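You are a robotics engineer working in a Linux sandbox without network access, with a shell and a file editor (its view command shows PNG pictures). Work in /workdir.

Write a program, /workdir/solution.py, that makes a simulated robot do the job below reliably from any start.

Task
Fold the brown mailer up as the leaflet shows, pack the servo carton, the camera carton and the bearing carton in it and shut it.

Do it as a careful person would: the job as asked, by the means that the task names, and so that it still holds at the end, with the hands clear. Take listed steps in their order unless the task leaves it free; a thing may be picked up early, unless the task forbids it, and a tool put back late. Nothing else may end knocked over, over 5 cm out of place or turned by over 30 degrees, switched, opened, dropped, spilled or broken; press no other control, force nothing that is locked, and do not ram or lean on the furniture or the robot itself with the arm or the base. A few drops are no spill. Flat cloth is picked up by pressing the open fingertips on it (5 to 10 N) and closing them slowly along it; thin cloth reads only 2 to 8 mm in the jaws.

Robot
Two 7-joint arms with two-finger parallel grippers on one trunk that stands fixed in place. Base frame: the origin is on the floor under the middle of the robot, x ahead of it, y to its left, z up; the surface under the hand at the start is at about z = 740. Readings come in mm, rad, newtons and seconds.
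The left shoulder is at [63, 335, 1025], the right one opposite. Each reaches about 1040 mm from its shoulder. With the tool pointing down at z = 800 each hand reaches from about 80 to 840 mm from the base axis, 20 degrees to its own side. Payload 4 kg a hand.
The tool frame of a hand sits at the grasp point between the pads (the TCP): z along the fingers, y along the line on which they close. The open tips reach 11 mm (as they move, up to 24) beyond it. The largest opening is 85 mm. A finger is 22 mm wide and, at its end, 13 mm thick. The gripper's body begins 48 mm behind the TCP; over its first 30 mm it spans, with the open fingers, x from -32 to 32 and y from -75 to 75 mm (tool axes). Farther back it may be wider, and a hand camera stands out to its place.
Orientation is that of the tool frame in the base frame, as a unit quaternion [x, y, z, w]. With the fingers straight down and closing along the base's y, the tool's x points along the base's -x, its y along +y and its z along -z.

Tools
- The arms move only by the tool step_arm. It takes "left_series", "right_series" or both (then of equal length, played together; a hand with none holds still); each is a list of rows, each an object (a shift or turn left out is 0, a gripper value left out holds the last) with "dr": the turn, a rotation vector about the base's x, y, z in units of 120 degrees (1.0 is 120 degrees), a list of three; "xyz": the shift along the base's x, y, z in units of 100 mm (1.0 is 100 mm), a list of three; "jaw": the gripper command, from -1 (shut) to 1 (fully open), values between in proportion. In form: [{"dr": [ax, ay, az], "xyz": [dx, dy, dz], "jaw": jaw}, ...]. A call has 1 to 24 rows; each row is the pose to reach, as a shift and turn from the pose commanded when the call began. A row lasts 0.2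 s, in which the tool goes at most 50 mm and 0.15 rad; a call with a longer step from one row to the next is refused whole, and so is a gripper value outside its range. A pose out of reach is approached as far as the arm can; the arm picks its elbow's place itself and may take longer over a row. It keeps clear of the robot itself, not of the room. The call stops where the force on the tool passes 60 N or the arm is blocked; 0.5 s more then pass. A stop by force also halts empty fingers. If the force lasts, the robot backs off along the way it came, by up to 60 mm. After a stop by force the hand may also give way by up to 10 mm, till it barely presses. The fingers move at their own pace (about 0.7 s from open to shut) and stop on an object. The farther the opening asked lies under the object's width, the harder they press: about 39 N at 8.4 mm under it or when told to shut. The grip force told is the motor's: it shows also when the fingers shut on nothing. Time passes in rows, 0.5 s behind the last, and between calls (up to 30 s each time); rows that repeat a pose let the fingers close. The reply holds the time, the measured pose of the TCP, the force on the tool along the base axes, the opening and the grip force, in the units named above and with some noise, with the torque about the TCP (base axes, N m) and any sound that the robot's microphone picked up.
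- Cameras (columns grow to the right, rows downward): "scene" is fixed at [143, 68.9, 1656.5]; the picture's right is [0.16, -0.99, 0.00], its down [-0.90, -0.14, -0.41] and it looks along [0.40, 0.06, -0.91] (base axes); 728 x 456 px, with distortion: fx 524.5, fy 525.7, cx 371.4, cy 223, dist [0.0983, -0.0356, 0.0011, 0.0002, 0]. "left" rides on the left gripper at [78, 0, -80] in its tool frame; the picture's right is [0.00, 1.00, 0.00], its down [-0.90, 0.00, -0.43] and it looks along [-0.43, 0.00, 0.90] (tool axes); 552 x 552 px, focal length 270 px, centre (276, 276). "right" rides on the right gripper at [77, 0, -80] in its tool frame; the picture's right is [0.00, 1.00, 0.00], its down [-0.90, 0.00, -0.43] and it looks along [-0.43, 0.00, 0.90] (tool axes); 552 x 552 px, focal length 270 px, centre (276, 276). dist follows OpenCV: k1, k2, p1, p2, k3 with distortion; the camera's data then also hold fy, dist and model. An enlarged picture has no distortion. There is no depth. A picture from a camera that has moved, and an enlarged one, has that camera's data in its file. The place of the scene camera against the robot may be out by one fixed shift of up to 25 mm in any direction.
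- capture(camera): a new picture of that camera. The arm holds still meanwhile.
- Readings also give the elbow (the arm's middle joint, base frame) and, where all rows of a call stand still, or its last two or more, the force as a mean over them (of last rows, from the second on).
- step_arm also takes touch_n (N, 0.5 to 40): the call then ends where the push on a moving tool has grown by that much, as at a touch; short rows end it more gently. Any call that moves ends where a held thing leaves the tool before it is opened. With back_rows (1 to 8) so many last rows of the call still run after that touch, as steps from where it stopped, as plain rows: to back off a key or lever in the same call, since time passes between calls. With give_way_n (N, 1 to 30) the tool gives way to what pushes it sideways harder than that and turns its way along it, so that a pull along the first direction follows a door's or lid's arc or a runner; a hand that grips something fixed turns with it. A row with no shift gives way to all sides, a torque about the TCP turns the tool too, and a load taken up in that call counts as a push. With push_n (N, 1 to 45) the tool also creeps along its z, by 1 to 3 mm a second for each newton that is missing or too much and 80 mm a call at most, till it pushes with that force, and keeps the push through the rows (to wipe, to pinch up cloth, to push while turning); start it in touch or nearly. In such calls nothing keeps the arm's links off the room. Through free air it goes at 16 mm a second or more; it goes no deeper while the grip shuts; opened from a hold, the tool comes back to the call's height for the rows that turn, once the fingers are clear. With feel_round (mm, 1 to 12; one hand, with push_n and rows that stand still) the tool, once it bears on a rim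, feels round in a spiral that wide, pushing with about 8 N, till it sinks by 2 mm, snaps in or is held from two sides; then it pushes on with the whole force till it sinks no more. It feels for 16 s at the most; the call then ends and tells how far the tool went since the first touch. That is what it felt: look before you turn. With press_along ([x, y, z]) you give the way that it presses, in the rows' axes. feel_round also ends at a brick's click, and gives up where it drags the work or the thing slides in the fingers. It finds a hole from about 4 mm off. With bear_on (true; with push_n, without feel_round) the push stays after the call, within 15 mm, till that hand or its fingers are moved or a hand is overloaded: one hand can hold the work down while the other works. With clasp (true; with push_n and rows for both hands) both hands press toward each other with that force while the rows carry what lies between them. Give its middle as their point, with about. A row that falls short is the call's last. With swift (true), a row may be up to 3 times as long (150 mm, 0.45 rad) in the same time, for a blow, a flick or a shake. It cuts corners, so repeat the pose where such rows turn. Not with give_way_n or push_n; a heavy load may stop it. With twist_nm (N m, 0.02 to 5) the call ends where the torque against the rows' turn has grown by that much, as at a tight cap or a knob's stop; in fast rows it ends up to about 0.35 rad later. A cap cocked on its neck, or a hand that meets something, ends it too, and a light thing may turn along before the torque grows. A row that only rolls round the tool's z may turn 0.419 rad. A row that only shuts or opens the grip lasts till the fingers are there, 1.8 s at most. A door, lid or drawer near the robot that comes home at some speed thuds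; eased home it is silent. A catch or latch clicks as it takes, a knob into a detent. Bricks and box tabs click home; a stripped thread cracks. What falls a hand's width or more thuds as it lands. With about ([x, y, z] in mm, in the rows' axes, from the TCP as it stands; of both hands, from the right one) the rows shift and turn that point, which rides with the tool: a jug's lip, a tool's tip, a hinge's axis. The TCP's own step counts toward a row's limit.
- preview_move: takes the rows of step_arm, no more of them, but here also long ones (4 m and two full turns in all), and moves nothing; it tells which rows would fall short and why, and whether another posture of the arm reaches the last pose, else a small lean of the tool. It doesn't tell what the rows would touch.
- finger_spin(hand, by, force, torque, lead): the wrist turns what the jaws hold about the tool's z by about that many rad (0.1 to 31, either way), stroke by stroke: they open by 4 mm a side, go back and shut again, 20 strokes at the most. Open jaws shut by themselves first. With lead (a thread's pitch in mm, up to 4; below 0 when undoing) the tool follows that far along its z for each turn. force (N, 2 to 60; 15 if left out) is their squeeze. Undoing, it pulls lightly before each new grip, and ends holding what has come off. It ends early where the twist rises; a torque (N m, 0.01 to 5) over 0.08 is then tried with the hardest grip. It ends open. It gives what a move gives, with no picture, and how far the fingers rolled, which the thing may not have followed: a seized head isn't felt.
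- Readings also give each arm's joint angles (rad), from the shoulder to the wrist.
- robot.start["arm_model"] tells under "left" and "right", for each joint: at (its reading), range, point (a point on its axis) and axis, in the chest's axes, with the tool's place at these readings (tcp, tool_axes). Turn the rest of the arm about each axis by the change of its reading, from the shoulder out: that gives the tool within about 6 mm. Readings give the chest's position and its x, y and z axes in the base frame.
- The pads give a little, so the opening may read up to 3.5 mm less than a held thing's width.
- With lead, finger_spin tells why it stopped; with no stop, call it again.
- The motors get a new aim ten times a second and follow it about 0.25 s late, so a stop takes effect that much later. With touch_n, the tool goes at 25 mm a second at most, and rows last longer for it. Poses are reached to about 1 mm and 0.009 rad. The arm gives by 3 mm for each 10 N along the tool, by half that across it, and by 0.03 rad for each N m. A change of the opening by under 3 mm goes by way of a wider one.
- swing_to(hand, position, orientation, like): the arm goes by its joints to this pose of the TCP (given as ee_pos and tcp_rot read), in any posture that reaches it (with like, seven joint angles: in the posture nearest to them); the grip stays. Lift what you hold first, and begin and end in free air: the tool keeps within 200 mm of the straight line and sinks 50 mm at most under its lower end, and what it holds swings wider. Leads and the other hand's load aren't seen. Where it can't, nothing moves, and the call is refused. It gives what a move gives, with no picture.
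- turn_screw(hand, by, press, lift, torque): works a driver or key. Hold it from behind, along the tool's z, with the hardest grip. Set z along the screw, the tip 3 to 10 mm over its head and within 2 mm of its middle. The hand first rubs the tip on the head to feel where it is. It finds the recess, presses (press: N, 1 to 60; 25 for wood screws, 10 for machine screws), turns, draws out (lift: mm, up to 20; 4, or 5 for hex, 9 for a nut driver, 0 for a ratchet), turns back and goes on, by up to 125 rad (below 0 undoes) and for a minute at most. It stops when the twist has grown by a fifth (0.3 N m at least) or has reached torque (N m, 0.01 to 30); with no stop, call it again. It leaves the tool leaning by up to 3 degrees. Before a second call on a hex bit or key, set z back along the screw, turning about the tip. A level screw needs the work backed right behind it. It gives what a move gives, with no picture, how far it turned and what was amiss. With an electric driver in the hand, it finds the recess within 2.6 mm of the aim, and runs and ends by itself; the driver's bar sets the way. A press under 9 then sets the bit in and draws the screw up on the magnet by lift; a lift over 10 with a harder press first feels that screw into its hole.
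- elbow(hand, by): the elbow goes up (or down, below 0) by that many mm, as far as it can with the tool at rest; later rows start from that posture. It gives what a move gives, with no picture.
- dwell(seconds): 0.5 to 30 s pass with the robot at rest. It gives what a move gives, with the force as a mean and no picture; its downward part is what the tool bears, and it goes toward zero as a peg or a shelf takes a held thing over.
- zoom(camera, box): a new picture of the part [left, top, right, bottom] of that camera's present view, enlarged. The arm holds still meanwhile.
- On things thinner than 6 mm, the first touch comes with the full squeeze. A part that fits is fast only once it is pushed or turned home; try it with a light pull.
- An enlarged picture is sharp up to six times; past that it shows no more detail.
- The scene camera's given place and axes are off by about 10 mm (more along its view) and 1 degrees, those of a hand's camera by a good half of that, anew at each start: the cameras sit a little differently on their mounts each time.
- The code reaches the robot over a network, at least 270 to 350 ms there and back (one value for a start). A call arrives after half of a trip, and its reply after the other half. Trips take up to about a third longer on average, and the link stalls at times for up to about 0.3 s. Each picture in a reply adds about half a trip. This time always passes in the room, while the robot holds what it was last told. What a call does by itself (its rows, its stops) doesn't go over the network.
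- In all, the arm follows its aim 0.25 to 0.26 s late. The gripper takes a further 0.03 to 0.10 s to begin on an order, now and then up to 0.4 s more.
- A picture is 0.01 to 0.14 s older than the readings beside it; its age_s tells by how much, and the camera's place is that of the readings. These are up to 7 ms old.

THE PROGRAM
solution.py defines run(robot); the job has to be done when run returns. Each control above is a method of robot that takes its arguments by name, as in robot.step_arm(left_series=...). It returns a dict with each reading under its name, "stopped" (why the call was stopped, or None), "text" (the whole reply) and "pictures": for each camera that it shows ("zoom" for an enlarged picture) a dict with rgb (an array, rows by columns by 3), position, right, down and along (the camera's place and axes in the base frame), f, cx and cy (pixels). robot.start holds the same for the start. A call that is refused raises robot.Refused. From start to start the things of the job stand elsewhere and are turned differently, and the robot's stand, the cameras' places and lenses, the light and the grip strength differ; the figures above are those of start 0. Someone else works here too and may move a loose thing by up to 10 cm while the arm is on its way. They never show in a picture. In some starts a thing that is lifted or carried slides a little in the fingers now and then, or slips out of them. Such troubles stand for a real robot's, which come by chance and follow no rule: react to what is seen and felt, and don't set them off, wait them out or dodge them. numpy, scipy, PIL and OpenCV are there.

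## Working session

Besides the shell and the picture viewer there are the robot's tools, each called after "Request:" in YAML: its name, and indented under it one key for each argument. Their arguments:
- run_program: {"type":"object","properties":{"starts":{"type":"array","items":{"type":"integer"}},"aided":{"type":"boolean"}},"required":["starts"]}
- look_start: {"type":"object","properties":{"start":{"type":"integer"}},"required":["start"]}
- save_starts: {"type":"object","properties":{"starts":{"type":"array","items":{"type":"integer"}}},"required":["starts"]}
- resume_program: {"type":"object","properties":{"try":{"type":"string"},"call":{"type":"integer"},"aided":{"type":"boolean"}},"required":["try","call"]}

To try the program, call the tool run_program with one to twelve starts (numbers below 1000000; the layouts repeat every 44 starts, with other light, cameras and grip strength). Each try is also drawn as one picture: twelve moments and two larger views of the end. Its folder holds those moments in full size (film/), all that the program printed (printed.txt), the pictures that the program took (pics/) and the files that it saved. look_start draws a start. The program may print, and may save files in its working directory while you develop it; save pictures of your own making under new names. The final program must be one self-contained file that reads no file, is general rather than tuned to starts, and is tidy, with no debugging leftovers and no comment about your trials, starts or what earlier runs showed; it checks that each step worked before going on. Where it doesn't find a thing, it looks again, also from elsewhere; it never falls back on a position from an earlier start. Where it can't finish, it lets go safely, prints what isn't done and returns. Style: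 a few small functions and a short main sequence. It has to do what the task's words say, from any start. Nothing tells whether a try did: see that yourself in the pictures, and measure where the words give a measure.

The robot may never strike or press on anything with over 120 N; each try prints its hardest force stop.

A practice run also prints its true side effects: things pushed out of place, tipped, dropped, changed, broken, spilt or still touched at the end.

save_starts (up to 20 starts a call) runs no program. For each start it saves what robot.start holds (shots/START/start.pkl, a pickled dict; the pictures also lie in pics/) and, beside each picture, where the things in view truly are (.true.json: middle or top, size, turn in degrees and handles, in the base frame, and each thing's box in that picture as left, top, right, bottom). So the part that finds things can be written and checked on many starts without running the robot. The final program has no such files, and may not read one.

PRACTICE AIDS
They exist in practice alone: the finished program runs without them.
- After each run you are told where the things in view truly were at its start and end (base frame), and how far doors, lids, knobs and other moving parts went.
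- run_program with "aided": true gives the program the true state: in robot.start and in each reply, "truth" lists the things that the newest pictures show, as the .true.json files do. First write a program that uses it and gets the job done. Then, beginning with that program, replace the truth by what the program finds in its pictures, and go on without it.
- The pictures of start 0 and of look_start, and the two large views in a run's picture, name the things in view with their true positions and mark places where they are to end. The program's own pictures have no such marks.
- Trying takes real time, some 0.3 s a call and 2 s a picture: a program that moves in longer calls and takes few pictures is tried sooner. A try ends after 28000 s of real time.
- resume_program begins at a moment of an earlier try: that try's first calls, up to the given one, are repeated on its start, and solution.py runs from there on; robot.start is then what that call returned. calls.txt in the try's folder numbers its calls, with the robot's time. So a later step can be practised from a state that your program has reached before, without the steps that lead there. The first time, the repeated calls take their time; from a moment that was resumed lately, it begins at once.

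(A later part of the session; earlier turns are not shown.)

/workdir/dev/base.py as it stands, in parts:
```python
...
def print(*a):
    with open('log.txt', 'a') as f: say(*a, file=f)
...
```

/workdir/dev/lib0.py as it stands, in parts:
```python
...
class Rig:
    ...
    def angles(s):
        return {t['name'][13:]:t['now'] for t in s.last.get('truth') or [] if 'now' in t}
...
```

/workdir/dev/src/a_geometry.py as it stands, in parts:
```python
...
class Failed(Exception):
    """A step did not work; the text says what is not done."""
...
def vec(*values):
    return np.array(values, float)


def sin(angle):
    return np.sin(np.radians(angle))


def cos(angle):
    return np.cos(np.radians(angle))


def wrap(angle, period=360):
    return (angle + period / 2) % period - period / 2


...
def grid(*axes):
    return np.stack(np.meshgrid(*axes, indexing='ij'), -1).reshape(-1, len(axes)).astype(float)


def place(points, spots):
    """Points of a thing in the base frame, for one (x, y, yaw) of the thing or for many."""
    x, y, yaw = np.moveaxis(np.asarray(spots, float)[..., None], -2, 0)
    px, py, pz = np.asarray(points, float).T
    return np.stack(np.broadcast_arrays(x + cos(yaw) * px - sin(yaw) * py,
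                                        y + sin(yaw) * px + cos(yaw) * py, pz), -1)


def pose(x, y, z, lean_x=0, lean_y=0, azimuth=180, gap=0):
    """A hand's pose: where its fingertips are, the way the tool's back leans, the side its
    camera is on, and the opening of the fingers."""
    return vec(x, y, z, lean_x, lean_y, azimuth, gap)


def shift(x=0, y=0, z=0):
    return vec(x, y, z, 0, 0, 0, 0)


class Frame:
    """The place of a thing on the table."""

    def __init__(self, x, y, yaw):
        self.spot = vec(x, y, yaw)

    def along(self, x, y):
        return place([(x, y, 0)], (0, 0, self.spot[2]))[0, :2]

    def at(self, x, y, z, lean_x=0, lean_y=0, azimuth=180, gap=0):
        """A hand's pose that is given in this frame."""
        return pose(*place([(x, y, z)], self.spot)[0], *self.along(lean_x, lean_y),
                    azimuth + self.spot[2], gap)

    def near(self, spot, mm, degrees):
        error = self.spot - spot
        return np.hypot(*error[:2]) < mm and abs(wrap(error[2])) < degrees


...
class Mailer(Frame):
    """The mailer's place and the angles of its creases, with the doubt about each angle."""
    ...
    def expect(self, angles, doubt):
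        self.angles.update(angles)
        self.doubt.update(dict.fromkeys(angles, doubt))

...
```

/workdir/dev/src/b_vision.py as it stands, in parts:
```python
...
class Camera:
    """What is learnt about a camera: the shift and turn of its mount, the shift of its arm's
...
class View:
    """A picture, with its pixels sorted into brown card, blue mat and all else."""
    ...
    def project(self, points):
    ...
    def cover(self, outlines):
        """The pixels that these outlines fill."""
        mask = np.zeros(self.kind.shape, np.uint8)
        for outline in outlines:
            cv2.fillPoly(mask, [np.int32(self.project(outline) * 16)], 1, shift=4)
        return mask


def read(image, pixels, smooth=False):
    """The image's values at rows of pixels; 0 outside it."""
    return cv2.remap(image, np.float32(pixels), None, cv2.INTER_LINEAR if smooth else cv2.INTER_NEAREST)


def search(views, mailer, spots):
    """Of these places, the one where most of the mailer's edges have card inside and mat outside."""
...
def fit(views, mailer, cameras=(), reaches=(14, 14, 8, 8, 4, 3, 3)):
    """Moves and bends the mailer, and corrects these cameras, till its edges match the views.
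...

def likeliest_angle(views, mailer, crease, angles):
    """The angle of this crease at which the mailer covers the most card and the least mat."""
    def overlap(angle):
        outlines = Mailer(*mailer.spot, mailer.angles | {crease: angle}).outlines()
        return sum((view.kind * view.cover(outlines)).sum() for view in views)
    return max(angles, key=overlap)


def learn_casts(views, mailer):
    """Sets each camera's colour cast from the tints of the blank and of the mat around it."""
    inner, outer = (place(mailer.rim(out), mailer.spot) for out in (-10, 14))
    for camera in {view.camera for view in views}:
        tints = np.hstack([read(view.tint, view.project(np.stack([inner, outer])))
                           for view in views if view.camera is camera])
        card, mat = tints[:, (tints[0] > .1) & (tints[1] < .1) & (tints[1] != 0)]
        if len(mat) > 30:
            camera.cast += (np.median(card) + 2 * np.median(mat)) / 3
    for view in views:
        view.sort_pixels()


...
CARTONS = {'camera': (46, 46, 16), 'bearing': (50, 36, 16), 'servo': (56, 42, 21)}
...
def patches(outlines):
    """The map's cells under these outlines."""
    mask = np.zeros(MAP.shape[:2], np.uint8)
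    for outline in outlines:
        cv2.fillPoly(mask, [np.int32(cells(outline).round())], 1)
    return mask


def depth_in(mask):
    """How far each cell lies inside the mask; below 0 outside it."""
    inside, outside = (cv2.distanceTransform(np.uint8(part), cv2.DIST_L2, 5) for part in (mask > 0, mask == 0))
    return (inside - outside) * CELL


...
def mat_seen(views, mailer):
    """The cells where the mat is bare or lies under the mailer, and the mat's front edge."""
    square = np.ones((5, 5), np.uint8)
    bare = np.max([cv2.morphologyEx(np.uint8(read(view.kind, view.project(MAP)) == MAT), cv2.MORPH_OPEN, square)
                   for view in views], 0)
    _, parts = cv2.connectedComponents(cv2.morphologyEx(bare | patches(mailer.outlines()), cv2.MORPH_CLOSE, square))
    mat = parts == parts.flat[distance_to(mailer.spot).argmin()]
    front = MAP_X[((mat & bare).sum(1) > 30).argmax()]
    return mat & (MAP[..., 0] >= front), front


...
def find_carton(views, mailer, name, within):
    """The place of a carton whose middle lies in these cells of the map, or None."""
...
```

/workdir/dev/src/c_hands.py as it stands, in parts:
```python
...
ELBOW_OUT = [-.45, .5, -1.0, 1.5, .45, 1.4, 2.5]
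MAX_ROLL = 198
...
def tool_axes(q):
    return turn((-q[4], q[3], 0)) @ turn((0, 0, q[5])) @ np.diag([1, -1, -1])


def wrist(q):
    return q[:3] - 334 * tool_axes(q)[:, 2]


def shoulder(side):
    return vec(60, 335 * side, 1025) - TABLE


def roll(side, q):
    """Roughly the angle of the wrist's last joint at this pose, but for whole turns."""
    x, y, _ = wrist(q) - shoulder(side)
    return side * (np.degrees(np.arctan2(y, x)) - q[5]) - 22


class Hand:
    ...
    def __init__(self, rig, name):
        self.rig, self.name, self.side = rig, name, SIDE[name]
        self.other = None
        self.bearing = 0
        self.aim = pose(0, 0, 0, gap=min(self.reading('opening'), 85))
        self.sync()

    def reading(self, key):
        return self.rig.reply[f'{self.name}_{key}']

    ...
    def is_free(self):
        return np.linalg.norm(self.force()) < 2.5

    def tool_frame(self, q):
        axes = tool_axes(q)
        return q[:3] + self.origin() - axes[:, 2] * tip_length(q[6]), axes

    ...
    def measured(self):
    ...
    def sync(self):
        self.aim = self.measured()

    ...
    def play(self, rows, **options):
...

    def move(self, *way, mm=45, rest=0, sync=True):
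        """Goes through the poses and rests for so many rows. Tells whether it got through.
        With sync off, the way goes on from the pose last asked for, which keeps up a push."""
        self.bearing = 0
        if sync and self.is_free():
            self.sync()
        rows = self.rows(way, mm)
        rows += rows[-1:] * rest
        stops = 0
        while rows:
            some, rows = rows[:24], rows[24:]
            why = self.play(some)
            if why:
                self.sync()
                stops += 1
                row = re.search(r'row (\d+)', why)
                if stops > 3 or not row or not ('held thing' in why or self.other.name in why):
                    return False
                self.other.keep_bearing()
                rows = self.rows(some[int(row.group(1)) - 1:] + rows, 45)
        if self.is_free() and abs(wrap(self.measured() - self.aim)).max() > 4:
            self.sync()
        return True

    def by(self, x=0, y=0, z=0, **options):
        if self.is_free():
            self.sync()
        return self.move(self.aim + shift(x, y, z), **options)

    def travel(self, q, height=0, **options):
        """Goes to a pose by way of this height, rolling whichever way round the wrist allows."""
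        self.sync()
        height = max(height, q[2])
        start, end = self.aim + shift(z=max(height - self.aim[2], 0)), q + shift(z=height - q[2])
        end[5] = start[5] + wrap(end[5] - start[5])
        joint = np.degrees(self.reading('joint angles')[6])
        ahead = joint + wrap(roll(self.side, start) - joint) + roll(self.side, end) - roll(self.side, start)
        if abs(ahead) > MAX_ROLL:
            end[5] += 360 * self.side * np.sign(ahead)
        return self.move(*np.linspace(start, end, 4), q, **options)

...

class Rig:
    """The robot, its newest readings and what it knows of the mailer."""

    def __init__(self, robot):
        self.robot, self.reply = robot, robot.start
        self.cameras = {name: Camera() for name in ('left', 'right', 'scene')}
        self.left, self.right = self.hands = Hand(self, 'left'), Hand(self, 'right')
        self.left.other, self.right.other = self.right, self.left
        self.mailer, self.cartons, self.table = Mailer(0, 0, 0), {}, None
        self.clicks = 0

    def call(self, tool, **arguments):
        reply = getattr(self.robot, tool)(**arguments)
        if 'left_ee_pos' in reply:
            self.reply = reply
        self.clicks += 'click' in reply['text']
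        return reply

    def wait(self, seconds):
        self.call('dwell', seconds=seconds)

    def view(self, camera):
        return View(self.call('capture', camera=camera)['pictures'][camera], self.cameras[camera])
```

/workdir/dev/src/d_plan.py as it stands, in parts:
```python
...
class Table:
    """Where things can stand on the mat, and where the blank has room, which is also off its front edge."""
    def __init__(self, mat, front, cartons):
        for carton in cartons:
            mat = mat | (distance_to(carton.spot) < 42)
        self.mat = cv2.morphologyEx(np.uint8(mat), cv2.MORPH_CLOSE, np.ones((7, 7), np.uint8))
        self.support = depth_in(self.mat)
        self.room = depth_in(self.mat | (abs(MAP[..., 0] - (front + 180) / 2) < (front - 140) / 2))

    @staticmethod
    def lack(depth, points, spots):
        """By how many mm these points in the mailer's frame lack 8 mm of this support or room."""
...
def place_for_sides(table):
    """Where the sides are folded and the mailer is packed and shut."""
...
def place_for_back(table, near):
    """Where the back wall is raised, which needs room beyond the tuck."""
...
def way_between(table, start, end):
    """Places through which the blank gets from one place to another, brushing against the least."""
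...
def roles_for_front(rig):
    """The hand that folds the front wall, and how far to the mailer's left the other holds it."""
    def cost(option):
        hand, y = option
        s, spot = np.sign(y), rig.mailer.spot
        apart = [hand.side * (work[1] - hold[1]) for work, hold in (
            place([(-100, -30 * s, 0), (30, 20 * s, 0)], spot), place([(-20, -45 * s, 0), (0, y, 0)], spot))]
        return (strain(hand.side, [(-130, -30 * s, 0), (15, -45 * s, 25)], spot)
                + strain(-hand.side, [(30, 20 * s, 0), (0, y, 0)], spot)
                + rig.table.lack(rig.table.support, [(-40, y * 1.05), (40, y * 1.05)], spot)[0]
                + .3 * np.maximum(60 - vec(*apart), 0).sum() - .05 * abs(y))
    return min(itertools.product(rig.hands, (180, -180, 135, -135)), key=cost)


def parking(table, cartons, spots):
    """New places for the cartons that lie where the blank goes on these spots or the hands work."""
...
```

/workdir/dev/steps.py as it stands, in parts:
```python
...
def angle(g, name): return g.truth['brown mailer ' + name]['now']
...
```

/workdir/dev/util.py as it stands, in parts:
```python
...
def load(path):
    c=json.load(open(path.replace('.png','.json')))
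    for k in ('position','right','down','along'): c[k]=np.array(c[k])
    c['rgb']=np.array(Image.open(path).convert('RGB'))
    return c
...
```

```bash
cd /workdir; python3 - <<'E'
import re
p='dev/src/c_hands.py'; s=open(p).read()
a=s.index('    def move(self'); b=s.index('class Rig')
s=s[:a]+'''    def move(self, *way, mm=45, rest=0, sync=True):
        """Goes through the poses and rests for so many rows. With sync off, the way goes on
        from the pose last asked for, which keeps up a push."""
        if sync and self.is_free():
            self.sync()
        rows = self.rows(way, mm)
        rows += rows[-1:] * rest
        stops = 0
        while rows:
            some, rows = rows[:24], rows[24:]
            why = self.play(some)
            if why:
                self.sync()
                stops += 1
                row = re.search(r'row (\\d+)', why)
                if stops > 3 or not row or not ('held thing' in why or self.other.name in why):
                    raise Failed(f'the {self.name} hand was {why}')
                self.other.keep_bearing()
                rows = self.rows(some[int(row.group(1)) - 1:] + rows, 45)
        if self.is_free() and abs(wrap(self.measured() - self.aim)).max() > 4:
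            self.sync()

    def placed(self, q):
        """A pose that is given in the mailer's frame, mirrored for the right hand."""
        return self.rig.mailer.at(*(q * vec(1, self.side, 1, 1, self.side, self.side, 1)))

    def work(self, *way, sync=False, **options):
        self.move(*map(self.placed, way), sync=sync, **options)

    def rise(self, height):
        self.sync()
        self.move(self.aim + shift(z=max(height - self.aim[2], 0)))

    def travel(self, q, height=0):
        """Goes to a pose by way of this height, rolling whichever way round the wrist allows."""
        self.sync()
        height = max(height, q[2])
        start, end = self.aim + shift(z=max(height - self.aim[2], 0)), q + shift(z=height - q[2])
        end[5] = start[5] + wrap(end[5] - start[5])
        joint = np.degrees(self.reading('joint angles')[6])
        ahead = joint + wrap(roll(self.side, start) - joint) + roll(self.side, end) - roll(self.side, start)
        if abs(ahead) > MAX_ROLL:
            end[5] += 360 * self.side * np.sign(ahead)
        self.move(*np.linspace(start, end, 4), q)
        if abs(wrap(self.measured() - q))[:6].max() > 6:
            raise Failed(f'the {self.name} hand falls short of its aim')

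    def swing(self, q):
        """Goes to a pose in free air with the elbow out, however the arm was wound before."""
        position, axes = self.tool_frame(q)
        self.rig.call('swing_to', hand=self.name, position=list(position), like=ELBOW_OUT,
                      orientation=list(Rotation.from_matrix(axes).as_quat()))
        self.sync()

    def bear(self, force):
        """Presses down and keeps pressing while the other hand works."""
        self.play([self.aim] * 6, push_n=force, press_along=[0, 0, -1], bear_on=True)
        self.bearing = force

    def keep_bearing(self):
        if self.bearing and self.force()[2] < .6 * self.bearing:
            self.sync()
            self.bear(self.bearing)

    def let_go(self):
        """Takes the fingers straight up from what they press on."""
        if self.bearing:
            self.bearing, self.post = 0, None
            self.rig.call('step_arm', **{f'{self.name}_series': [{'xyz': [0, 0, .4]}]})
            self.sync()

    def view(self):
        return self.rig.view(self.name)


'''+s[b:]
s=s.replace("        self.bearing = 0\n        self.aim = pose","        self.bearing, self.post = 0, None\n        self.aim = pose")
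s=s.replace("""        self.mailer, self.cartons, self.table = Mailer(0, 0, 0), {}, None
        self.clicks = 0""","""        self.mailer, self.cartons, self.table = Mailer(0, 0, 0), {}, None
        self.clicks = 0""")
s=s.replace("""        reply = getattr(self.robot, tool)(**arguments)
""","""        try:
            reply = getattr(self.robot, tool)(**arguments)
        except self.robot.Refused as why:
            raise Failed(f'{tool} was refused: {why}') from None
""")
open(p,'w').write(s)

p='dev/src/b_vision.py'; s=open(p).read()
a=s.index('def likeliest_angle'); b=s.index('def learn_casts')
s=s[:a]+'''def likeliest_angle(views, mailer, crease, usual):
    """The angle of this crease at which the mailer covers the most card and the least mat."""
    def overlap(angle):
        outlines = Mailer(*mailer.spot, mailer.angles | {crease: angle}).outlines()
        return sum((view.kind * view.cover(outlines)).sum() for view in views) - 5 * abs(angle - usual)
    return max(range(usual % 5, usual + 35, 5), key=overlap)


'''+s[b:]
open(p,'w').write(s)

p='dev/src/d_plan.py'; s=open(p).read()
s=s.replace('''    """The hand that folds the front wall, and how far to the mailer's left the other holds it."""''','''    """The hand that folds the front wall, and how far to its own side the other holds the blank."""''')
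s=s.replace('''    return min(itertools.product(rig.hands, (180, -180, 135, -135)), key=cost)''','''    hand, y = min(itertools.product(rig.hands, (180, -180, 135, -135)), key=cost)
    return hand, -hand.side * y''')
open(p,'w').write(s)
E
cat > dev/src/e_look.py <<'E'
# ---------------------------------------------------------------- finding things

def home(hand):
    return pose(360, 130 + 230 * hand.side, 280, gap=85)


def views_around(hand):
    """Pictures of the table from three sides."""
    s, views = hand.side, []
    for q in (pose(420, 130 + 110 * s, 150, 0, 25 * s, 180, 85), pose(430, 130 - 20 * s, 230, 0, 0, -90 * s, 85),
              pose(520, 130 + 150 * s, 260, -15, 0, 0, 85)):
        hand.travel(q)
        views.append(hand.view())
    hand.travel(pose(*home(hand)[:5], -90 * s, 85))
    hand.travel(home(hand))
    return views


def survey(rig):
    """Finds the blank, calibrates the cameras on it, and maps the mat and the cartons."""
    rig.cameras = {name: Camera() for name in rig.cameras}
    for hand in rig.hands:
        hand.swing(home(hand))
    views = [rig.view('scene'), *views_around(rig.left), *views_around(rig.right)]
    mailer = rig.mailer = Mailer(0, 0, 0)
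    mailer.spot = search(views[0:1] + views[2::3], mailer,
                         grid(range(220, 660, 12), range(-100, 420, 12), range(-180, 180, 6)))
    if fit(views, mailer, list(rig.cameras.values()), (24, 20, 14, 14, 8, 8, 4, 3, 3))[0] < .7:
        raise Failed('the blank is not found')
    learn_casts(views, mailer)
    views.append(rig.right.view())
    mat, front = mat_seen(views, mailer)
    rig.cartons = {name: find_carton(views[4:], mailer, name, filled(mat, 21)) for name in CARTONS}
    if None in rig.cartons.values():
        raise Failed('a carton is not found')
    rig.table = Table(mat, front, rig.cartons.values())


def locate(rig, views, spot):
    """Takes the mailer's place from these views if they show it well near this spot."""
    trial = Mailer(*spot, rig.mailer.angles)
    trial.doubt = rig.mailer.doubt
    matched, doubt = fit(views, trial)
    if matched < .5 or doubt > 2.5:
        return False
    rig.mailer.spot, rig.mailer.angles = trial.spot, trial.angles
    return True


def look(rig, views):
    """Updates the mailer's place: from the first view if that will do, else by a search in all cameras."""
    if not locate(rig, views[:1], rig.mailer.spot):
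        views = views + [rig.view(name) for name, camera in rig.cameras.items()
                         if camera not in [view.camera for view in views]]
        spots = rig.mailer.spot + grid(range(-120, 121, 8), range(-120, 121, 8), range(-32, 33, 4))
        if not locate(rig, views, search(views, rig.mailer, spots)):
            raise Failed('the mailer is not seen')


def approach(hand, q, height=0):
    """Brings the hand over a pose in the mailer's frame, and looks where the mailer is now."""
    rig, q = hand.rig, q + shift(z=max(height - q[2], 0))
    before = rig.mailer.spot
    hand.travel(hand.placed(q))
    look(rig, [hand.view()])
    if not rig.mailer.near(before, 20, 6):
        raise Failed('the mailer has been moved')
    if not rig.mailer.near(before, 3, 1):
        hand.work(q)


def confirm(hand, crease, usual, least):
    """Looks at a crease that has been folded; fails if it stands at less than the least angle."""
    rig = hand.rig
    views = [hand.view(), hand.other.view(), rig.view('scene')]
    rig.mailer.expect({crease: likeliest_angle(views, rig.mailer, crease, usual)}, 5)
    look(rig, views)
    if rig.mailer.angles[crease] < least:
        raise Failed(f'the {crease} crease stands at {rig.mailer.angles[crease]:.0f} degrees')


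def seek_carton(hand, name, views):
    """Updates a carton's place from these views, or else from further ones."""
    rig = hand.rig
    within = filled(rig.table.mat, 21)
    carton = find_carton(views, rig.mailer, name, within)
    for x, y in ((360, -100), (480, -200), (480, 100), (330, 200)):
        if carton is None:
            hand.travel(pose(x, y, 280, gap=85))
            carton = find_carton([hand.view()], rig.mailer, name, within)
    if carton is None:
        raise Failed(f'the {name} carton is not found')
    rig.cartons[name] = carton


E
cat > dev/src/f_cartons.py <<'E'
# ---------------------------------------------------------------- handling the cartons

def grip_on(hand, name, any_side):
    """The pose in which the hand grips a carton, the gap being the carton's width there."""
    length, width, height = CARTONS[name]
    x, y, yaw = hand.rig.cartons[name].spot
    away = np.degrees(np.arctan2(*((x, y, 0) - shoulder(hand.side))[1::-1]))
    turning = wrap(yaw - away, 90 if any_side or length == width else 180) + away - yaw
    gap = length if abs(sin(turning)) > .5 else width
    grips = [Frame(x, y, yaw + turning).at(0, 0, height - 10.5, -lean, gap=gap) for lean in (8, 16, 24, 32)]
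    return next((q for q in grips if not any_side or np.linalg.norm(wrist(q) - shoulder(hand.side)) < 710), grips[-1])


def check_grip(hand, name, width):
    if abs(hand.reading('opening') - width) > 4:
        raise Failed(f'the {name} carton is not in the fingers')


def pick(hand, name, any_side=False):
    """Takes a carton up. Gives the pose in which it was gripped."""
    for _ in range(4):
        before = hand.rig.cartons[name].spot
        hand.travel(with_gap(grip_on(hand, name, any_side), 85) + shift(z=85))
        seek_carton(hand, name, [hand.view()])
        if np.hypot(*(hand.rig.cartons[name].spot - before)[:2]) < 20:
            break
    else:
        raise Failed(f'the {name} carton does not stay in its place')
    grip = grip_on(hand, name, any_side)
    hand.travel(with_gap(grip, grip[6] + 18) + shift(z=30))
    hand.move(with_gap(grip, grip[6] + 18), mm=12)
    hand.move(with_gap(grip, grip[6] - 10), rest=3)
    hand.rise(grip[2] + 75)
    check_grip(hand, name, grip[6])
    return grip


def set_down(hand, name, q):
    """Lowers the carton to a pose whose gap is its width, and lets go of it."""
    hand.move(with_gap(q, q[6] - 10) + shift(z=10), mm=20)
    check_grip(hand, name, q[6])
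    hand.move(with_gap(q, q[6] - 10), mm=4)
    hand.move(with_gap(q, q[6] + 5), rest=2, sync=False)
    hand.rise(36)


def make_room(rig):
    """Chooses the two places to work at, and moves the cartons that lie in the way."""
    hand, table = rig.right, rig.table
    for _ in range(8):
        hand.travel(home(hand))
        views = [hand.view()]
        for name in CARTONS:
            seek_carton(hand, name, views)
        ways = [way_between(table, *ends) for ends in ((rig.mailer.spot, table.back_place),
                                                       (table.back_place, table.sides_place))]
        moves = parking(table, rig.cartons, np.vstack(ways))
        if not moves:
            return
        for name, spot in moves.items():
            grip = pick(hand, name, any_side=True)
            q = pose(*spot[:2], grip[2] + .5, *grip[3:])
            hand.travel(with_gap(q, q[6] - 10) + shift(z=40))
            set_down(hand, name, q)
            rig.cartons[name] = Frame(*spot[:2], rig.cartons[name].spot[2])
            hand.rise(90)
    raise Failed('the cartons stay in the way')


PACKING = {'camera': ((18, -10, 2.5), (18, 32, -9)),
           'bearing': ((-9, 16, 2.5), (-19, -18, 19)),
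           'servo': ((4, 5, 9.5), None)}


def pack(hand, name):
    """Sets a carton down in the mailer's middle, where the fingers have room, and slides it aside."""
    rig, mailer = hand.rig, hand.rig.mailer
    (x, y, lift), slide = PACKING[name]
    gate = pose(-20, 220, 85, -8)
    retire(hand.other)
    grip = pick(hand, name)
    held = grip[6] - 10
    hand.travel(hand.placed(with_gap(gate, held)))
    approach(hand, pose(-20, -y, 85, -8, gap=held))
    check_grip(hand, name, grip[6])
    hand.move(mailer.at(min(x, 0), y, 72, -8, gap=held), mailer.at(x, y, 45, -8, gap=held), mm=20)
    set_down(hand, name, mailer.at(x, y, grip[2] + lift, -8, gap=grip[6]))
    if slide:
        x, start, end = slide
        back = end + 3 * np.sign(start - end)
        hand.move(mailer.at(x, start, 30, -4), rest=1)
        hand.move(mailer.at(x, start, 9, -4), mailer.at(x, end, 9, -4), mm=8, rest=1)
        hand.move(mailer.at(x, back, 9, -4), mailer.at(x, back, 30, -4))
    hand.move(mailer.at(-15, 0, 100, -8))
    hand.move(mailer.at(-15, 0, 100, -8, gap=60), rest=1)
    view = hand.view()
    hand.work(gate)
    carton = find_carton([view], mailer, name, patches([place(grid((-40, 40), (-70, 70), [0])[[0, 1, 3, 2]], mailer.spot)]))
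    if carton is None:
        raise Failed(f'the {name} carton is not in the mailer')
    rig.cartons[name] = carton


E
cat > dev/src/g_fold.py <<'E'
# ---------------------------------------------------------------- folding

def retire(hand):
    """Takes a hand out of the other's way, to the side of the mailer."""
    hand.let_go()
    q = hand.placed(pose(-20, 220, 140, 0, 10))
    if abs(wrap(hand.aim - q))[:6].max() > 15:
        hand.travel(q)


def hold(hand, post, height, force=24):
    """Holds the mailer down with the fingertips at this pose."""
    if not np.array_equal(hand.post, post):
        hand.let_go()
        approach(hand, post, height)
        hand.work(post + shift(z=8), mm=25, sync=True)
        hand.work(post, mm=4)
        hand.bear(force)
        hand.post = post
    hand.keep_bearing()


def hold_floor(hand):
    if not hand.bearing:
        retire(hand.other)
    hold(hand, pose(-3, 15, 5, 0, 15), 130)


def hold_ridge(hand, x):
    if not hand.bearing:
        retire(hand.other)
        retire(hand)
        hand.travel(hand.placed(pose(-25, 220, 140, 0, 18, 90, 30)))
        approach(hand, pose(-25, 105, 100, 0, 18, 90, 30))
        hand.work(pose(-25, 93, 69, 0, 18, 90, 30), mm=25)
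    hold(hand, pose(x, 93, 61, 0, 18, 90, 30), 69, 20)


def lift_edge(hand, edge, out, length, azimuth):
    """Bends a flat panel up by pushing its free edge toward its crease and raising it along an arc."""
    def arc(angle, push):
        inward = length * (1 - cos(angle)) + push * cos(angle) - 11
        height = (length - .3 * push) * sin(angle) - sink * max(cos(2 * angle), 0)
        return pose(*(edge - vec(*out) * inward), height, azimuth=azimuth)

    push, sink = 5, 1.5
    approach(hand, arc(0, -7), 90)
    hand.work(arc(0, -7) + shift(z=7), mm=25, sync=True)
    hand.work(arc(0, -7), mm=2, rest=2)
    for _ in range(5):
        hand.work(arc(0, push), mm=4, rest=3)
        against, bearing = hand.force()[:2] @ hand.rig.mailer.along(out[0], out[1] * hand.side), hand.force()[2]
        if against > 12 and bearing > 1.5:
            break
        push += np.clip(14 - against, 0, 7) / 1.2
        sink += np.clip(4 - bearing, 0, 3) / 2
    hand.work(*[arc(angle, push) for angle in range(3, 61, 3)])
    hand.work(arc(60, -5), arc(30, -25))


def raise_front(rig):
    """Lifts the front wall's edge, then sweeps the wall well past upright so that it stays up."""
    def sweep(angle):
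        x = 62 + 46 * cos(angle) + sin(angle) + 15 * max(cos(angle), 0)
        return pose(-x, 45 * s, 1 + 46 * sin(angle) - cos(angle))

    hand, y = roles_for_front(rig)
    s = np.sign(y)
    if rig.mailer.angles['front'] < 20:
        hold(hand.other, pose(30, 20 * s, 2, azimuth=0, gap=70), 90)
        lift_edge(hand, (-112, 30 * s), (-1, 0), 61, 180)
        confirm(hand, 'front', 25, 20)
    hold(hand.other, pose(0, y, 2, azimuth=90 * s, gap=65), 45)
    approach(hand, sweep(22) + shift(x=-8), 60)
    hand.work(sweep(22) + shift(x=-8), mm=25, sync=True)
    hand.work(*map(sweep, range(24, 143, 6)), rest=2)
    hand.work(sweep(144), sweep(152))
    rig.wait(15)
    hand.work(*map(sweep, (140, 125, 110, 95, 80, 70)))
    hand.rise(105)
    confirm(hand, 'front', 85, 78)
    for hand in rig.hands:
        go_home(hand)


def go_home(hand):
    hand.let_go()
    hand.travel(home(hand), 250)


def carry(hand, spot):
    """Drags the mailer by its front wall to this place, a quarter turn at a time."""
    rig = hand.rig
    for _ in range(5):
        if rig.mailer.near(spot, 15, 4):
            return
        go_home(hand.other)
        way = way_between(rig.table, rig.mailer.spot, spot)
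        way = [Frame(*step) for step in way if abs(step[2] - way[0, 2]) < 100]
        s = min((1, -1), key=lambda s: abs(wrap(roll(hand.side, way[len(way) // 2].at(-53, 0, 42, azimuth=90 * s)))))
        pinch = pose(-53, -35 * s, 42, azimuth=90 * s)
        mirrored = pinch * (1, hand.side, 1, 1, 1, hand.side, 1)
        approach(hand, with_gap(mirrored, 45), 100)
        hand.work(with_gap(mirrored, 45), mm=25, sync=True)
        hand.work(mirrored, rest=3)
        hand.work(mirrored + shift(z=8))
        hand.move(*[step.at(*pinch + shift(z=8)) for step in way[1:]], way[-1].at(*pinch), mm=20, sync=False)
        hand.move(way[-1].at(*with_gap(pinch, 30)), rest=2)
        hand.rise(110)
        rig.mailer.spot = way[-1].spot
        look(rig, [hand.view()])
    raise Failed('the mailer does not stay where it is put')


def raise_back(hand):
    """Lifts the tuck, pinches it and swings the lid with the back wall well past upright."""
    def arc(angle, gap=0):
        lean = -np.clip((angle - 85) / 2.2, 0, 26)
        radius = 160.2 + np.interp(angle, [0, 10, 45], [0, 2, 0])
        return pose(51 + radius * cos(angle) + 27 * sin(lean), 15, 1 + radius * sin(angle) + 27 * cos(lean),
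                    lean, 0, -90, gap)

    rig = hand.rig
    if rig.mailer.angles['tuck'] < 18:
        hold(hand.other, pose(5, 10, 2, gap=70), 90)
        hand.travel(hand.placed(pose(260, 130, 110)))
        lift_edge(hand, (266, 10), (1, 0), 54.6, 180)
        confirm(hand, 'tuck', 28, 18)
        hand.travel(hand.placed(pose(238, 100, 100, 0, 0, -90, 60)))
    hold(hand.other, pose(0, 190, 6.6, 0, 25, -90, 65), 90)
    approach(hand, pose(238, 15, 11, 0, 0, -90, 60), 100)
    hand.work(pose(238, 15, 11, 0, 0, -90, 60), mm=25, sync=True)
    hand.work(arc(0, 60), mm=5)
    hand.work(arc(0), rest=3)
    hand.work(*map(arc, (3, 6, 9, 12, 16, *range(20, 143, 7), 144, 149)))
    rig.wait(20)
    hand.work(*map(arc, range(132, 84, -7)))
    hand.work(arc(86, 60), rest=2, sync=True)
    hand.rise(245)
    rig.mailer.expect({'lid': 4, 'tuck': 0, 'left wing': 0, 'right wing': 0}, 3)
    confirm(hand, 'back', 82, 74)
    for hand in rig.hands:
        go_home(hand)


def fold_ear(hand, wall):
    """Sweeps the ear of the front or back wall in over the floor with a leaning finger."""
    def sweep(angle, off=1):
        out, inward = vec(0, 1), vec(-s * sin(82), 0)
        x, y = ((s * 54, 92.6) + (30 * cos(angle) + off * sin(angle)) * out
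                + (30 * sin(angle) - off * cos(angle)) * inward)
        return pose(x + s * 11 * np.clip(3 * cos(angle), -1, 1), y, 17, 0, 45)

    s, crease = 1 if wall == 'back' else -1, f'{hand.name} {wall} ear'
    hold_floor(hand.other)
    approach(hand, sweep(0, 19) + shift(y=50), 110)
    hand.work(sweep(0, 19) + shift(y=50, z=30), sweep(0, 19), sync=True)
    hand.work(*map(sweep, np.linspace(0, 155, 20)))
    hand.rig.wait(8)
    hand.work(*map(sweep, np.linspace(155, 90, 5)), sweep(90, 36))
    hand.work(sweep(90, 36) + shift(y=40, z=50), sync=True)
    hand.rig.mailer.expect({wall: 76}, 5)
    confirm(hand, crease, 88, 55)


def square_walls(hand):
    """Pushes the front and back walls upright again, as folding the ears leans them out."""
    def tip(x, y, z):
        return pose(x, y, z, 0, 45)

    hold_floor(hand.other)
    approach(hand, tip(-88, 72, 90))
    hand.work(tip(-88, 72, 40), sync=True)
    hand.work(tip(-61, 72, 40), mm=6, rest=1)
    hand.work(tip(-88, 72, 40), tip(-88, 170, 70), tip(125, 190, 110), tip(125, 112, 110), sync=True)
    hand.work(tip(54, 112, 110), mm=10, rest=1, sync=True)
    hand.work(tip(100, 112, 110), tip(100, 190, 110), mm=15, sync=True)
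    hand.rig.mailer.expect({'front': 86}, 3)
    retire(hand)
    confirm(hand, 'back', 83, 77)


def raise_side(hand):
    """Lifts the side's inner wall, pinches it and pulls the outer wall up by it."""
    def arc(angle, gap=0):
        ridge = (angle + 90) / 2
        return pose(-10, 87.2 + 60.6 * cos(angle) + 5.4 * cos(ridge), 29 + 58.6 * sin(angle) + 5.4 * sin(ridge),
                    gap=gap)

    hold_floor(hand.other)
    if hand.rig.mailer.angles[f'{hand.name} inner'] < 18:
        lift_edge(hand, (-24, 212), (0, 1), 61.5, -90)
        confirm(hand, f'{hand.name} inner', 25, 18)
    approach(hand, pose(-10, 181, 11, gap=70), 70)
    hand.work(pose(-10, 181, 11, gap=70), mm=25, sync=True)
    hand.work(arc(0, 70), mm=5)
    hand.work(arc(0), rest=3)
    hand.work(*map(arc, range(5, 91, 5)), rest=2)
    hand.work(arc(75), arc(60), arc(60, 50), rest=2)
    hand.rise(140)
    retire(hand)
    confirm(hand, f'{hand.name} outer', 42, 30)


def roll_side(hand):
    """Pushes the side upright, and rolls the inner wall over the ears with one finger while
    the other backs the outer wall."""
    def fork(out, z, lean, gap=0):
        return pose(-8, 87.2 + out + gap / 2 * cos(lean), z - gap / 2 * sin(lean), 0, lean, gap=gap)

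    def rolled(angle):
        lean, behind = np.interp(angle, [60, 90, 135, 170], [40, 30, 15, 0]), np.interp(angle, [40, 60], [11.3, 0])
        out = -5.4 * sin(angle / 2) - 35 * sin(angle) + cos(angle) + behind * cos(lean)
        z = 61.6 + 5.4 * cos(angle / 2) + 35 * cos(angle) + sin(angle) - behind * sin(lean)
        room = np.interp(angle, [90, 135], [9, 1.5])
        return fork(out, z, lean, np.interp(angle, [15, 55], [0, 1]) * (room - out) / cos(lean))

    approach(hand, fork(135, 50, 40), 150)
    hand.work(fork(135, 50, 40), sync=True)
    hand.work(*[fork(10 + 101 * cos(angle), 101 * sin(angle) - 7, 40) for angle in range(35, 91, 5)], rest=1)
    hand.work(*map(rolled, np.linspace(4, 180, 48)), rest=1)
    hand.work(with_gap(rolled(180), 0), rest=3)


def lock_side(hand):
    """Rolls the side in, then presses its ridge down and squeezes it till the tab clicks into the floor."""
    def astride(x, z, lean, gap):
        return pose(x, 88.2 - gap / 2, z, lean, gap=gap)

    rig, clicks = hand.rig, hand.rig.clicks
    hold_floor(hand.other)
    roll_side(hand)
    hand.work(astride(-8, 28, 0, 16), astride(33, 32, -37, 16), astride(33, 22, -37, 12), rest=2)
    z = 14
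    for force in (16, 22, 28):
        hand.work(astride(33, z, -37, 12), mm=2, rest=2)
        while hand.force()[2] < force and z > -2:
            z -= 3
            hand.work(astride(33, z, -37, 12), mm=2, rest=2)
        hand.work(astride(33, z, -37, 0) + shift(y=-3.7), rest=3)
        hand.work(astride(33, z, -37, 14), rest=3)
        rig.wait(1)
        if rig.clicks > clicks:
            break
    hand.work(astride(33, 30, -37, 20), astride(-8, 90, 0, 30))
    retire(hand)
    rig.mailer.expect({f'{hand.name} ridge': 86, f'{hand.name} inner': 94}, 1)
    confirm(hand, f'{hand.name} outer', 90, 82)


# ---------------------------------------------------------------- shutting

def bend_flap(hand, tip, creases, last, seconds=0):
    """Bends a flap of the upright lid forward with one finger while the other backs the lid.
    tip gives the pose from the rear pad's x, its distance beyond the crease and the gap;
    creases are the x to which the lid gives way as the flap goes over."""
    def push(angle):
        pad = (np.interp(angle, [20, 45, 100, 130], creases) - 38 * sin(angle)
               + np.interp(angle, [75, 100, 130], [11.3, 0, -3]))
        gap = np.interp(angle, [20, 60], [0, 1]) * (creases[-1] + np.interp(angle, [100, 140], [12, 1]) - pad)
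        return tip(pad + gap, 38 * cos(angle) + sin(angle), gap)

    hand.travel(hand.placed(tip(creases[-1] + 48, 85, 0)))
    hand.work(tip(creases[-1] + 48, 38, 0))
    hand.work(*map(push, np.linspace(0, last, last // 4)), rest=1)
    if seconds:
        hand.rig.wait(seconds)
    hand.work(*map(push, np.linspace(last - 8, last * .45, 10)), tip(creases[-1] + 20, 80, 50))


def fold_tuck(hand):
    hold_ridge(hand.other, 4)
    approach(hand, pose(20, 120, 246, azimuth=-90))
    bend_flap(hand, lambda x, beyond, gap: pose(x - gap / 2, 10, 161 + beyond, 0, 0, -90, gap), (50, 42, 47, 60), 112)
    hand.travel(hand.placed(pose(20, 200, 240, 0, 40, -90)))
    confirm(hand, 'tuck', 52, 25)


def fold_wing(hand):
    hold_ridge(hand.other, 4 if hand.side > 0 else -15)
    approach(hand, pose(20, 200, 140, 0, 60, -90))
    bend_flap(hand, lambda x, beyond, gap: pose(x - gap / 2, 83.2 + beyond, 105, 0, 60, -90, gap),
              (48, 45, 53, 57), 174, .5)
    retire(hand)
    confirm(hand, f'{hand.name} wing', 92, 50)


def shut(hand):
    """Tips the lid forward, guides the tuck in behind the front wall and presses the lid down."""
    def on_lid(slope, along, lean, gap, off=1, tilt=8):
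        x = 55 - along * cos(slope) + off * sin(slope) - gap / 2 * cos(lean)
        z = 61.6 + along * sin(slope) + off * cos(slope) + gap / 2 * sin(lean) + 11 * sin(tilt)
        return pose(x, 15, z, lean, tilt, -90, gap)

    def behind(slope, off=1):
        return on_lid(slope, 88, 0, 0, off + 11.3 * sin(slope), np.interp(slope, [45, 80], [8, 22]))

    rig = hand.rig
    hold_ridge(hand.other, -15)
    approach(hand, pose(20, 160, 230, 0, 22, -90))
    hand.travel(hand.placed(behind(96, 17)), 230)
    hand.work(*map(behind, np.linspace(96, 43, 14)), on_lid(37, 99, 0, 0), rest=1)
    hand.work(on_lid(43, 89, 0, 46), rest=3)
    hand.work(on_lid(43, 70, -12, 36), mm=3, rest=1)
    hand.work(*[on_lid(slope, 70, slope - 55, 36) for slope in range(41, 22, -2)], rest=1)
    hand.work(on_lid(22, 70, -10, 50), on_lid(20, 70, 0, 60), mm=4, rest=1)
    hand.work(*[on_lid(slope, 70, 0, 60) for slope in np.linspace(20, -3, 9)], rest=2)
    rig.wait(5)
    hand.rise(110)
    hand.travel(hand.placed(pose(-82, 30, 50, azimuth=-90)), 110)
    hand.work(pose(-61, 30, 50, azimuth=-90), mm=4, rest=2)
    hand.work(pose(-82, 30, 50, azimuth=-90), pose(-82, 30, 110, azimuth=-90))
    retire(hand.other)
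    retire(hand)
    rig.mailer.expect({'front': 90, 'back': 88, 'tuck': 88}, 2)
    confirm(hand, 'lid', 92, 83)


E
cat > dev/src/h_main.py <<'E'
# ---------------------------------------------------------------- the job

def back_off(rig):
    """Opens the fingers, draws both hands away from the work and takes them home."""
    for hand in sorted(rig.hands, key=lambda hand: hand.bearing):
        hand.let_go()
        hand.sync()
        q = with_gap(hand.aim, min(hand.reading('opening') + 12, 85))
        hand.move(q, rest=2)
        hand.move(q - shift(*tool_axes(q)[:, 2] * np.clip(200 - q[2], 0, 50)), mm=20)
        hand.rise(250)
        hand.swing(home(hand))


def attempt(rig, step, arguments):
    """Does a step; where it fails, backs off, looks anew and tries again."""
    for tries_left in (3, 2, 1, 0):
        try:
            return step(*arguments)
        except Failed as why:
            print(f'{step.__name__}: {why}')
            back_off(rig)
            if not tries_left:
                raise


def move_to(rig, which):
    carry(rig.right, getattr(rig.table, which))


def list_steps(rig):
    left, right = rig.hands
    return [
        (survey, rig), (make_room, rig), (raise_front, rig),
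        (make_room, rig), (move_to, rig, 'back_place'), (raise_back, left), (move_to, rig, 'sides_place'),
        (fold_ear, left, 'back'), (fold_ear, left, 'front'), (fold_ear, right, 'back'), (fold_ear, right, 'front'),
        (square_walls, right), (raise_side, right), (raise_side, left), (lock_side, left), (lock_side, right),
        *[(pack, right, name) for name in PACKING],
        (fold_tuck, left), (fold_wing, left), (fold_wing, right), (shut, right),
        (go_home, left), (go_home, right)]


def run(robot):
    rig = Rig(robot)
    steps = list_steps(rig)
    for number, (step, *arguments) in enumerate(steps):
        try:
            attempt(rig, step, arguments)
        except Failed:
            print('Not done:', ', '.join(step.__name__ for step, *_ in steps[number:]))
            return
    print('The mailer is folded, packed and shut.')
E
python3 - <<'E'
p='/workdir/dev/src/a_geometry.py'; s=open(p).read()
s=s.replace('''class Frame:''','''def with_gap(q, gap):
    return vec(*q[:6], gap)


class Frame:''')
open(p,'w').write(s)
p='/workdir/dev/src/b_vision.py'; s=open(p).read()
s=s.replace('''def depth_in(mask):''','''def filled(mask, size):
    """The mask with its holes and bays of less than so many cells filled."""
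    return cv2.morphologyEx(np.uint8(mask), cv2.MORPH_CLOSE, np.ones((size, size), np.uint8))


def depth_in(mask):''')
s=s.replace("cv2.connectedComponents(cv2.morphologyEx(bare | patches(mailer.outlines()), cv2.MORPH_CLOSE, square))","cv2.connectedComponents(filled(bare | patches(mailer.outlines()), 5))")
open(p,'w').write(s)
p='/workdir/dev/src/d_plan.py'; s=open(p).read()
s=s.replace("cv2.morphologyEx(np.uint8(mat), cv2.MORPH_CLOSE, np.ones((7, 7), np.uint8))","filled(mat, 7)")
s=s.replace('''(front - 140) / 2))
''','''(front - 140) / 2))
        self.sides_place = place_for_sides(self)
        self.back_place = place_for_back(self, self.sides_place)
''')
open(p,'w').write(s)
E
cd /workdir; sed -i 's/hull=patches.*$/hull=filled(mat,21)/' dev/v4.py; python3 dev/v4.py
```

```text
0 295 [-0.06, -0.02, 0.03] [ -2.5 -17.5   1.5] [1.  0.  0.8] [ 1.   0.  -0.5] 1.1 s None None
    [435. 190.  15.] [490. 195.   8.] 1.3 s
11 295 [0.11, 0.04, 0.05] [ 1.5 -1.5  0.5] [159.  593.   29.8] [ 1.5 -1.  -0.8] 1.1 s None None
    [420. 130.   5.] [465. 135.  12.] 1.4 s
23 240 [0.04, -0.06, -0.05] [-1.5  0.5 -0.2] [-429.5  523.   -67.2] [-0.5  0.5  0. ] 1.2 s None None
    [405. 140.  25.] [465. 145.  12.] 1.4 s
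37 185 [0.05, -0.03, -0.01] [ 0.   0.5 -0.5] [-0.5  0.5 -0.2] [ 0.5 -0.5  0.2] 1.1 s None None
    [395. 190.  35.] [490. 195.   8.] 1.4 s
4 195 [0.02, 0.13, 0.06] [-2.  -1.5 -0.5] [-2.5 -2.  -2.2] [-1.  -1.  -1.2] 1.1 s [747.0, 261.0, 873.0] [420.0, 193.0, 265.0]
    [400. 140.  40.] [465. 140.  12.] 1.4 s
6 345 [0.02, 0.05, 0.07] [-2.5  0.5 -1.2] [-2.  -0.5  1.2] [-2.  -0.5 -0.2] 1.1 s None None
    [435. 190.  15.] [490. 195.   8.] 1.4 s
```

View /workdir/dev/s.png

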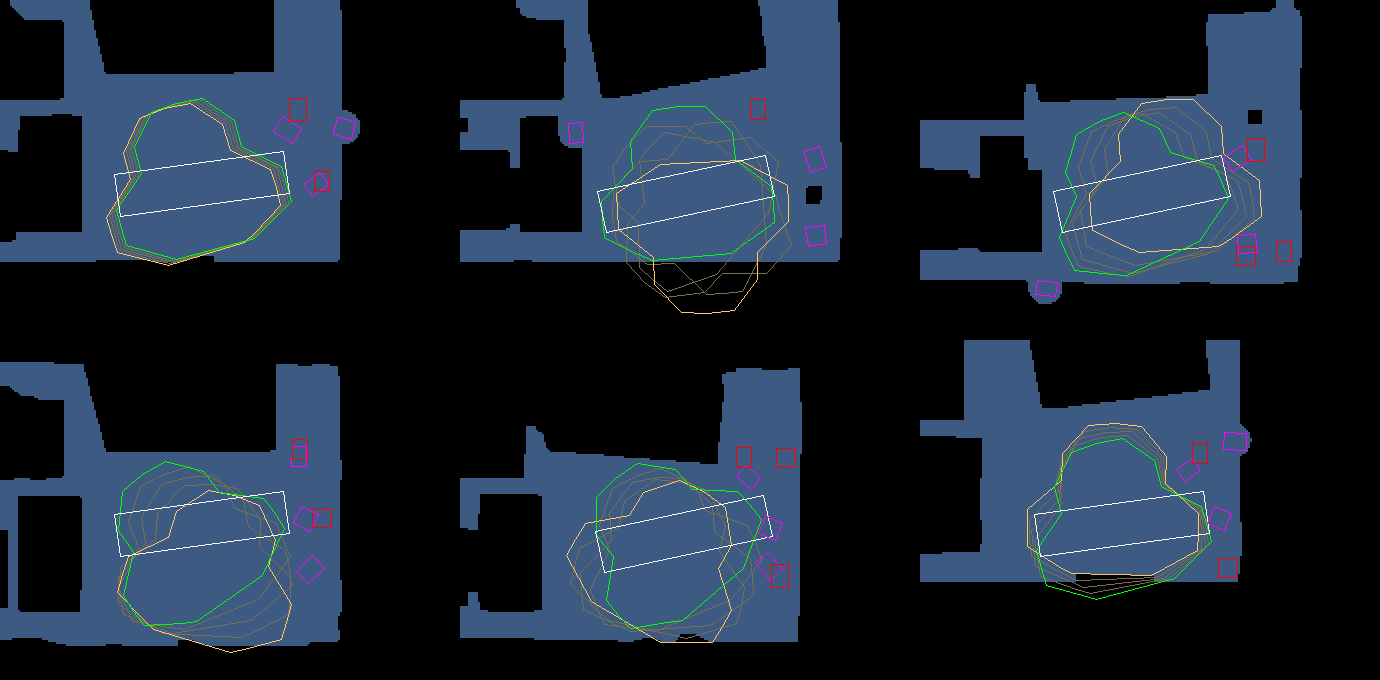

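```bash
cd /workdir; cat > dev/v5.py <<'E'
from v1 import *
rows=[]
for d in sorted(glob.glob('runs/051*')):
    n=int(d.split('start')[1]); T=start(n)[1]; M=T['brown mailer']
    cams={k:Camera() for k in ('left','right','scene')}
    views=[View(p,cams[k]) for k,p in pickle.load(open(d+'/survey.pkl','rb'))]
    m=Mailer(*M['centre'][:2],wrap(M['yaw']+90)); fit(views,m,list(cams.values())); learn_casts(views,m)
    row=[]
    for v in views[3:6]:
        c=v.project(vec(*T['bearing carton']['centre'][:2],12)[None])[0]
        M_=np.float32([[4,0,80-4*c[0]],[0,4,80-4*c[1]]])
        row.append(cv2.warpAffine(np.array(v.picture['rgb']),M_,(160,160)))
        t=cv2.warpAffine(v.tint,M_,(160,160),flags=0); g=cv2.warpAffine(v.greenness,M_,(160,160),flags=0)
        row.append(cv2.applyColorMap(np.uint8(np.clip(t/2,0,1)*255),cv2.COLORMAP_JET)[...,::-1])
        k=t>.25
        if k.sum()>50: print(n,np.percentile(t[k],[25,50,75,90]),np.percentile(g[k],[10,50,90]))
    rows.append(np.hstack(row))
Image.fromarray(np.vstack(rows)).save('dev/s.png')
E
python3 dev/v5.py
```

```text
0 [0.5  0.84 1.16 1.3 ] [-0.07  0.02  0.09]
0 [0.45 0.71 0.98 1.17] [-0.07  0.04  0.1 ]
0 [0.43 0.69 0.95 1.08] [-0.05  0.07  0.16]
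11 [0.44 0.64 0.81 0.93] [-0.06  0.07  0.12]
11 [0.39 0.54 0.7  0.89] [-0.09  0.03  0.08]
11 [0.4  0.57 0.69 0.82] [-0.07  0.07  0.13]
23 [0.32 0.37 0.66 1.02] [-0.14  0.05  0.09]
23 [0.3  0.36 0.6  0.98] [-0.12  0.07  0.1 ]
23 [0.26 0.27 0.28 0.29] [0.1  0.11 0.11]
37 [0.64 1.08 1.56 1.82] [-0.07  0.06  0.22]
37 [0.65 1.32 1.76 2.04] [-0.04  0.06  0.27]
37 [0.51 1.08 1.78 2.1 ] [0.02 0.07 0.33]
4 [0.38 0.59 0.84 1.28] [-0.13  0.02  0.05]
4 [0.4  0.6  0.77 1.15] [-0.07  0.01  0.05]
4 [0.43 0.63 0.74 0.81] [-0.01  0.01  0.05]
6 [0.48 0.78 1.11 1.43] [-0.09  0.06  0.12]
6 [0.55 0.86 1.03 1.25] [-0.04  0.04  0.08]
6 [0.53 0.86 1.05 1.11] [0.01 0.05 0.09]
```

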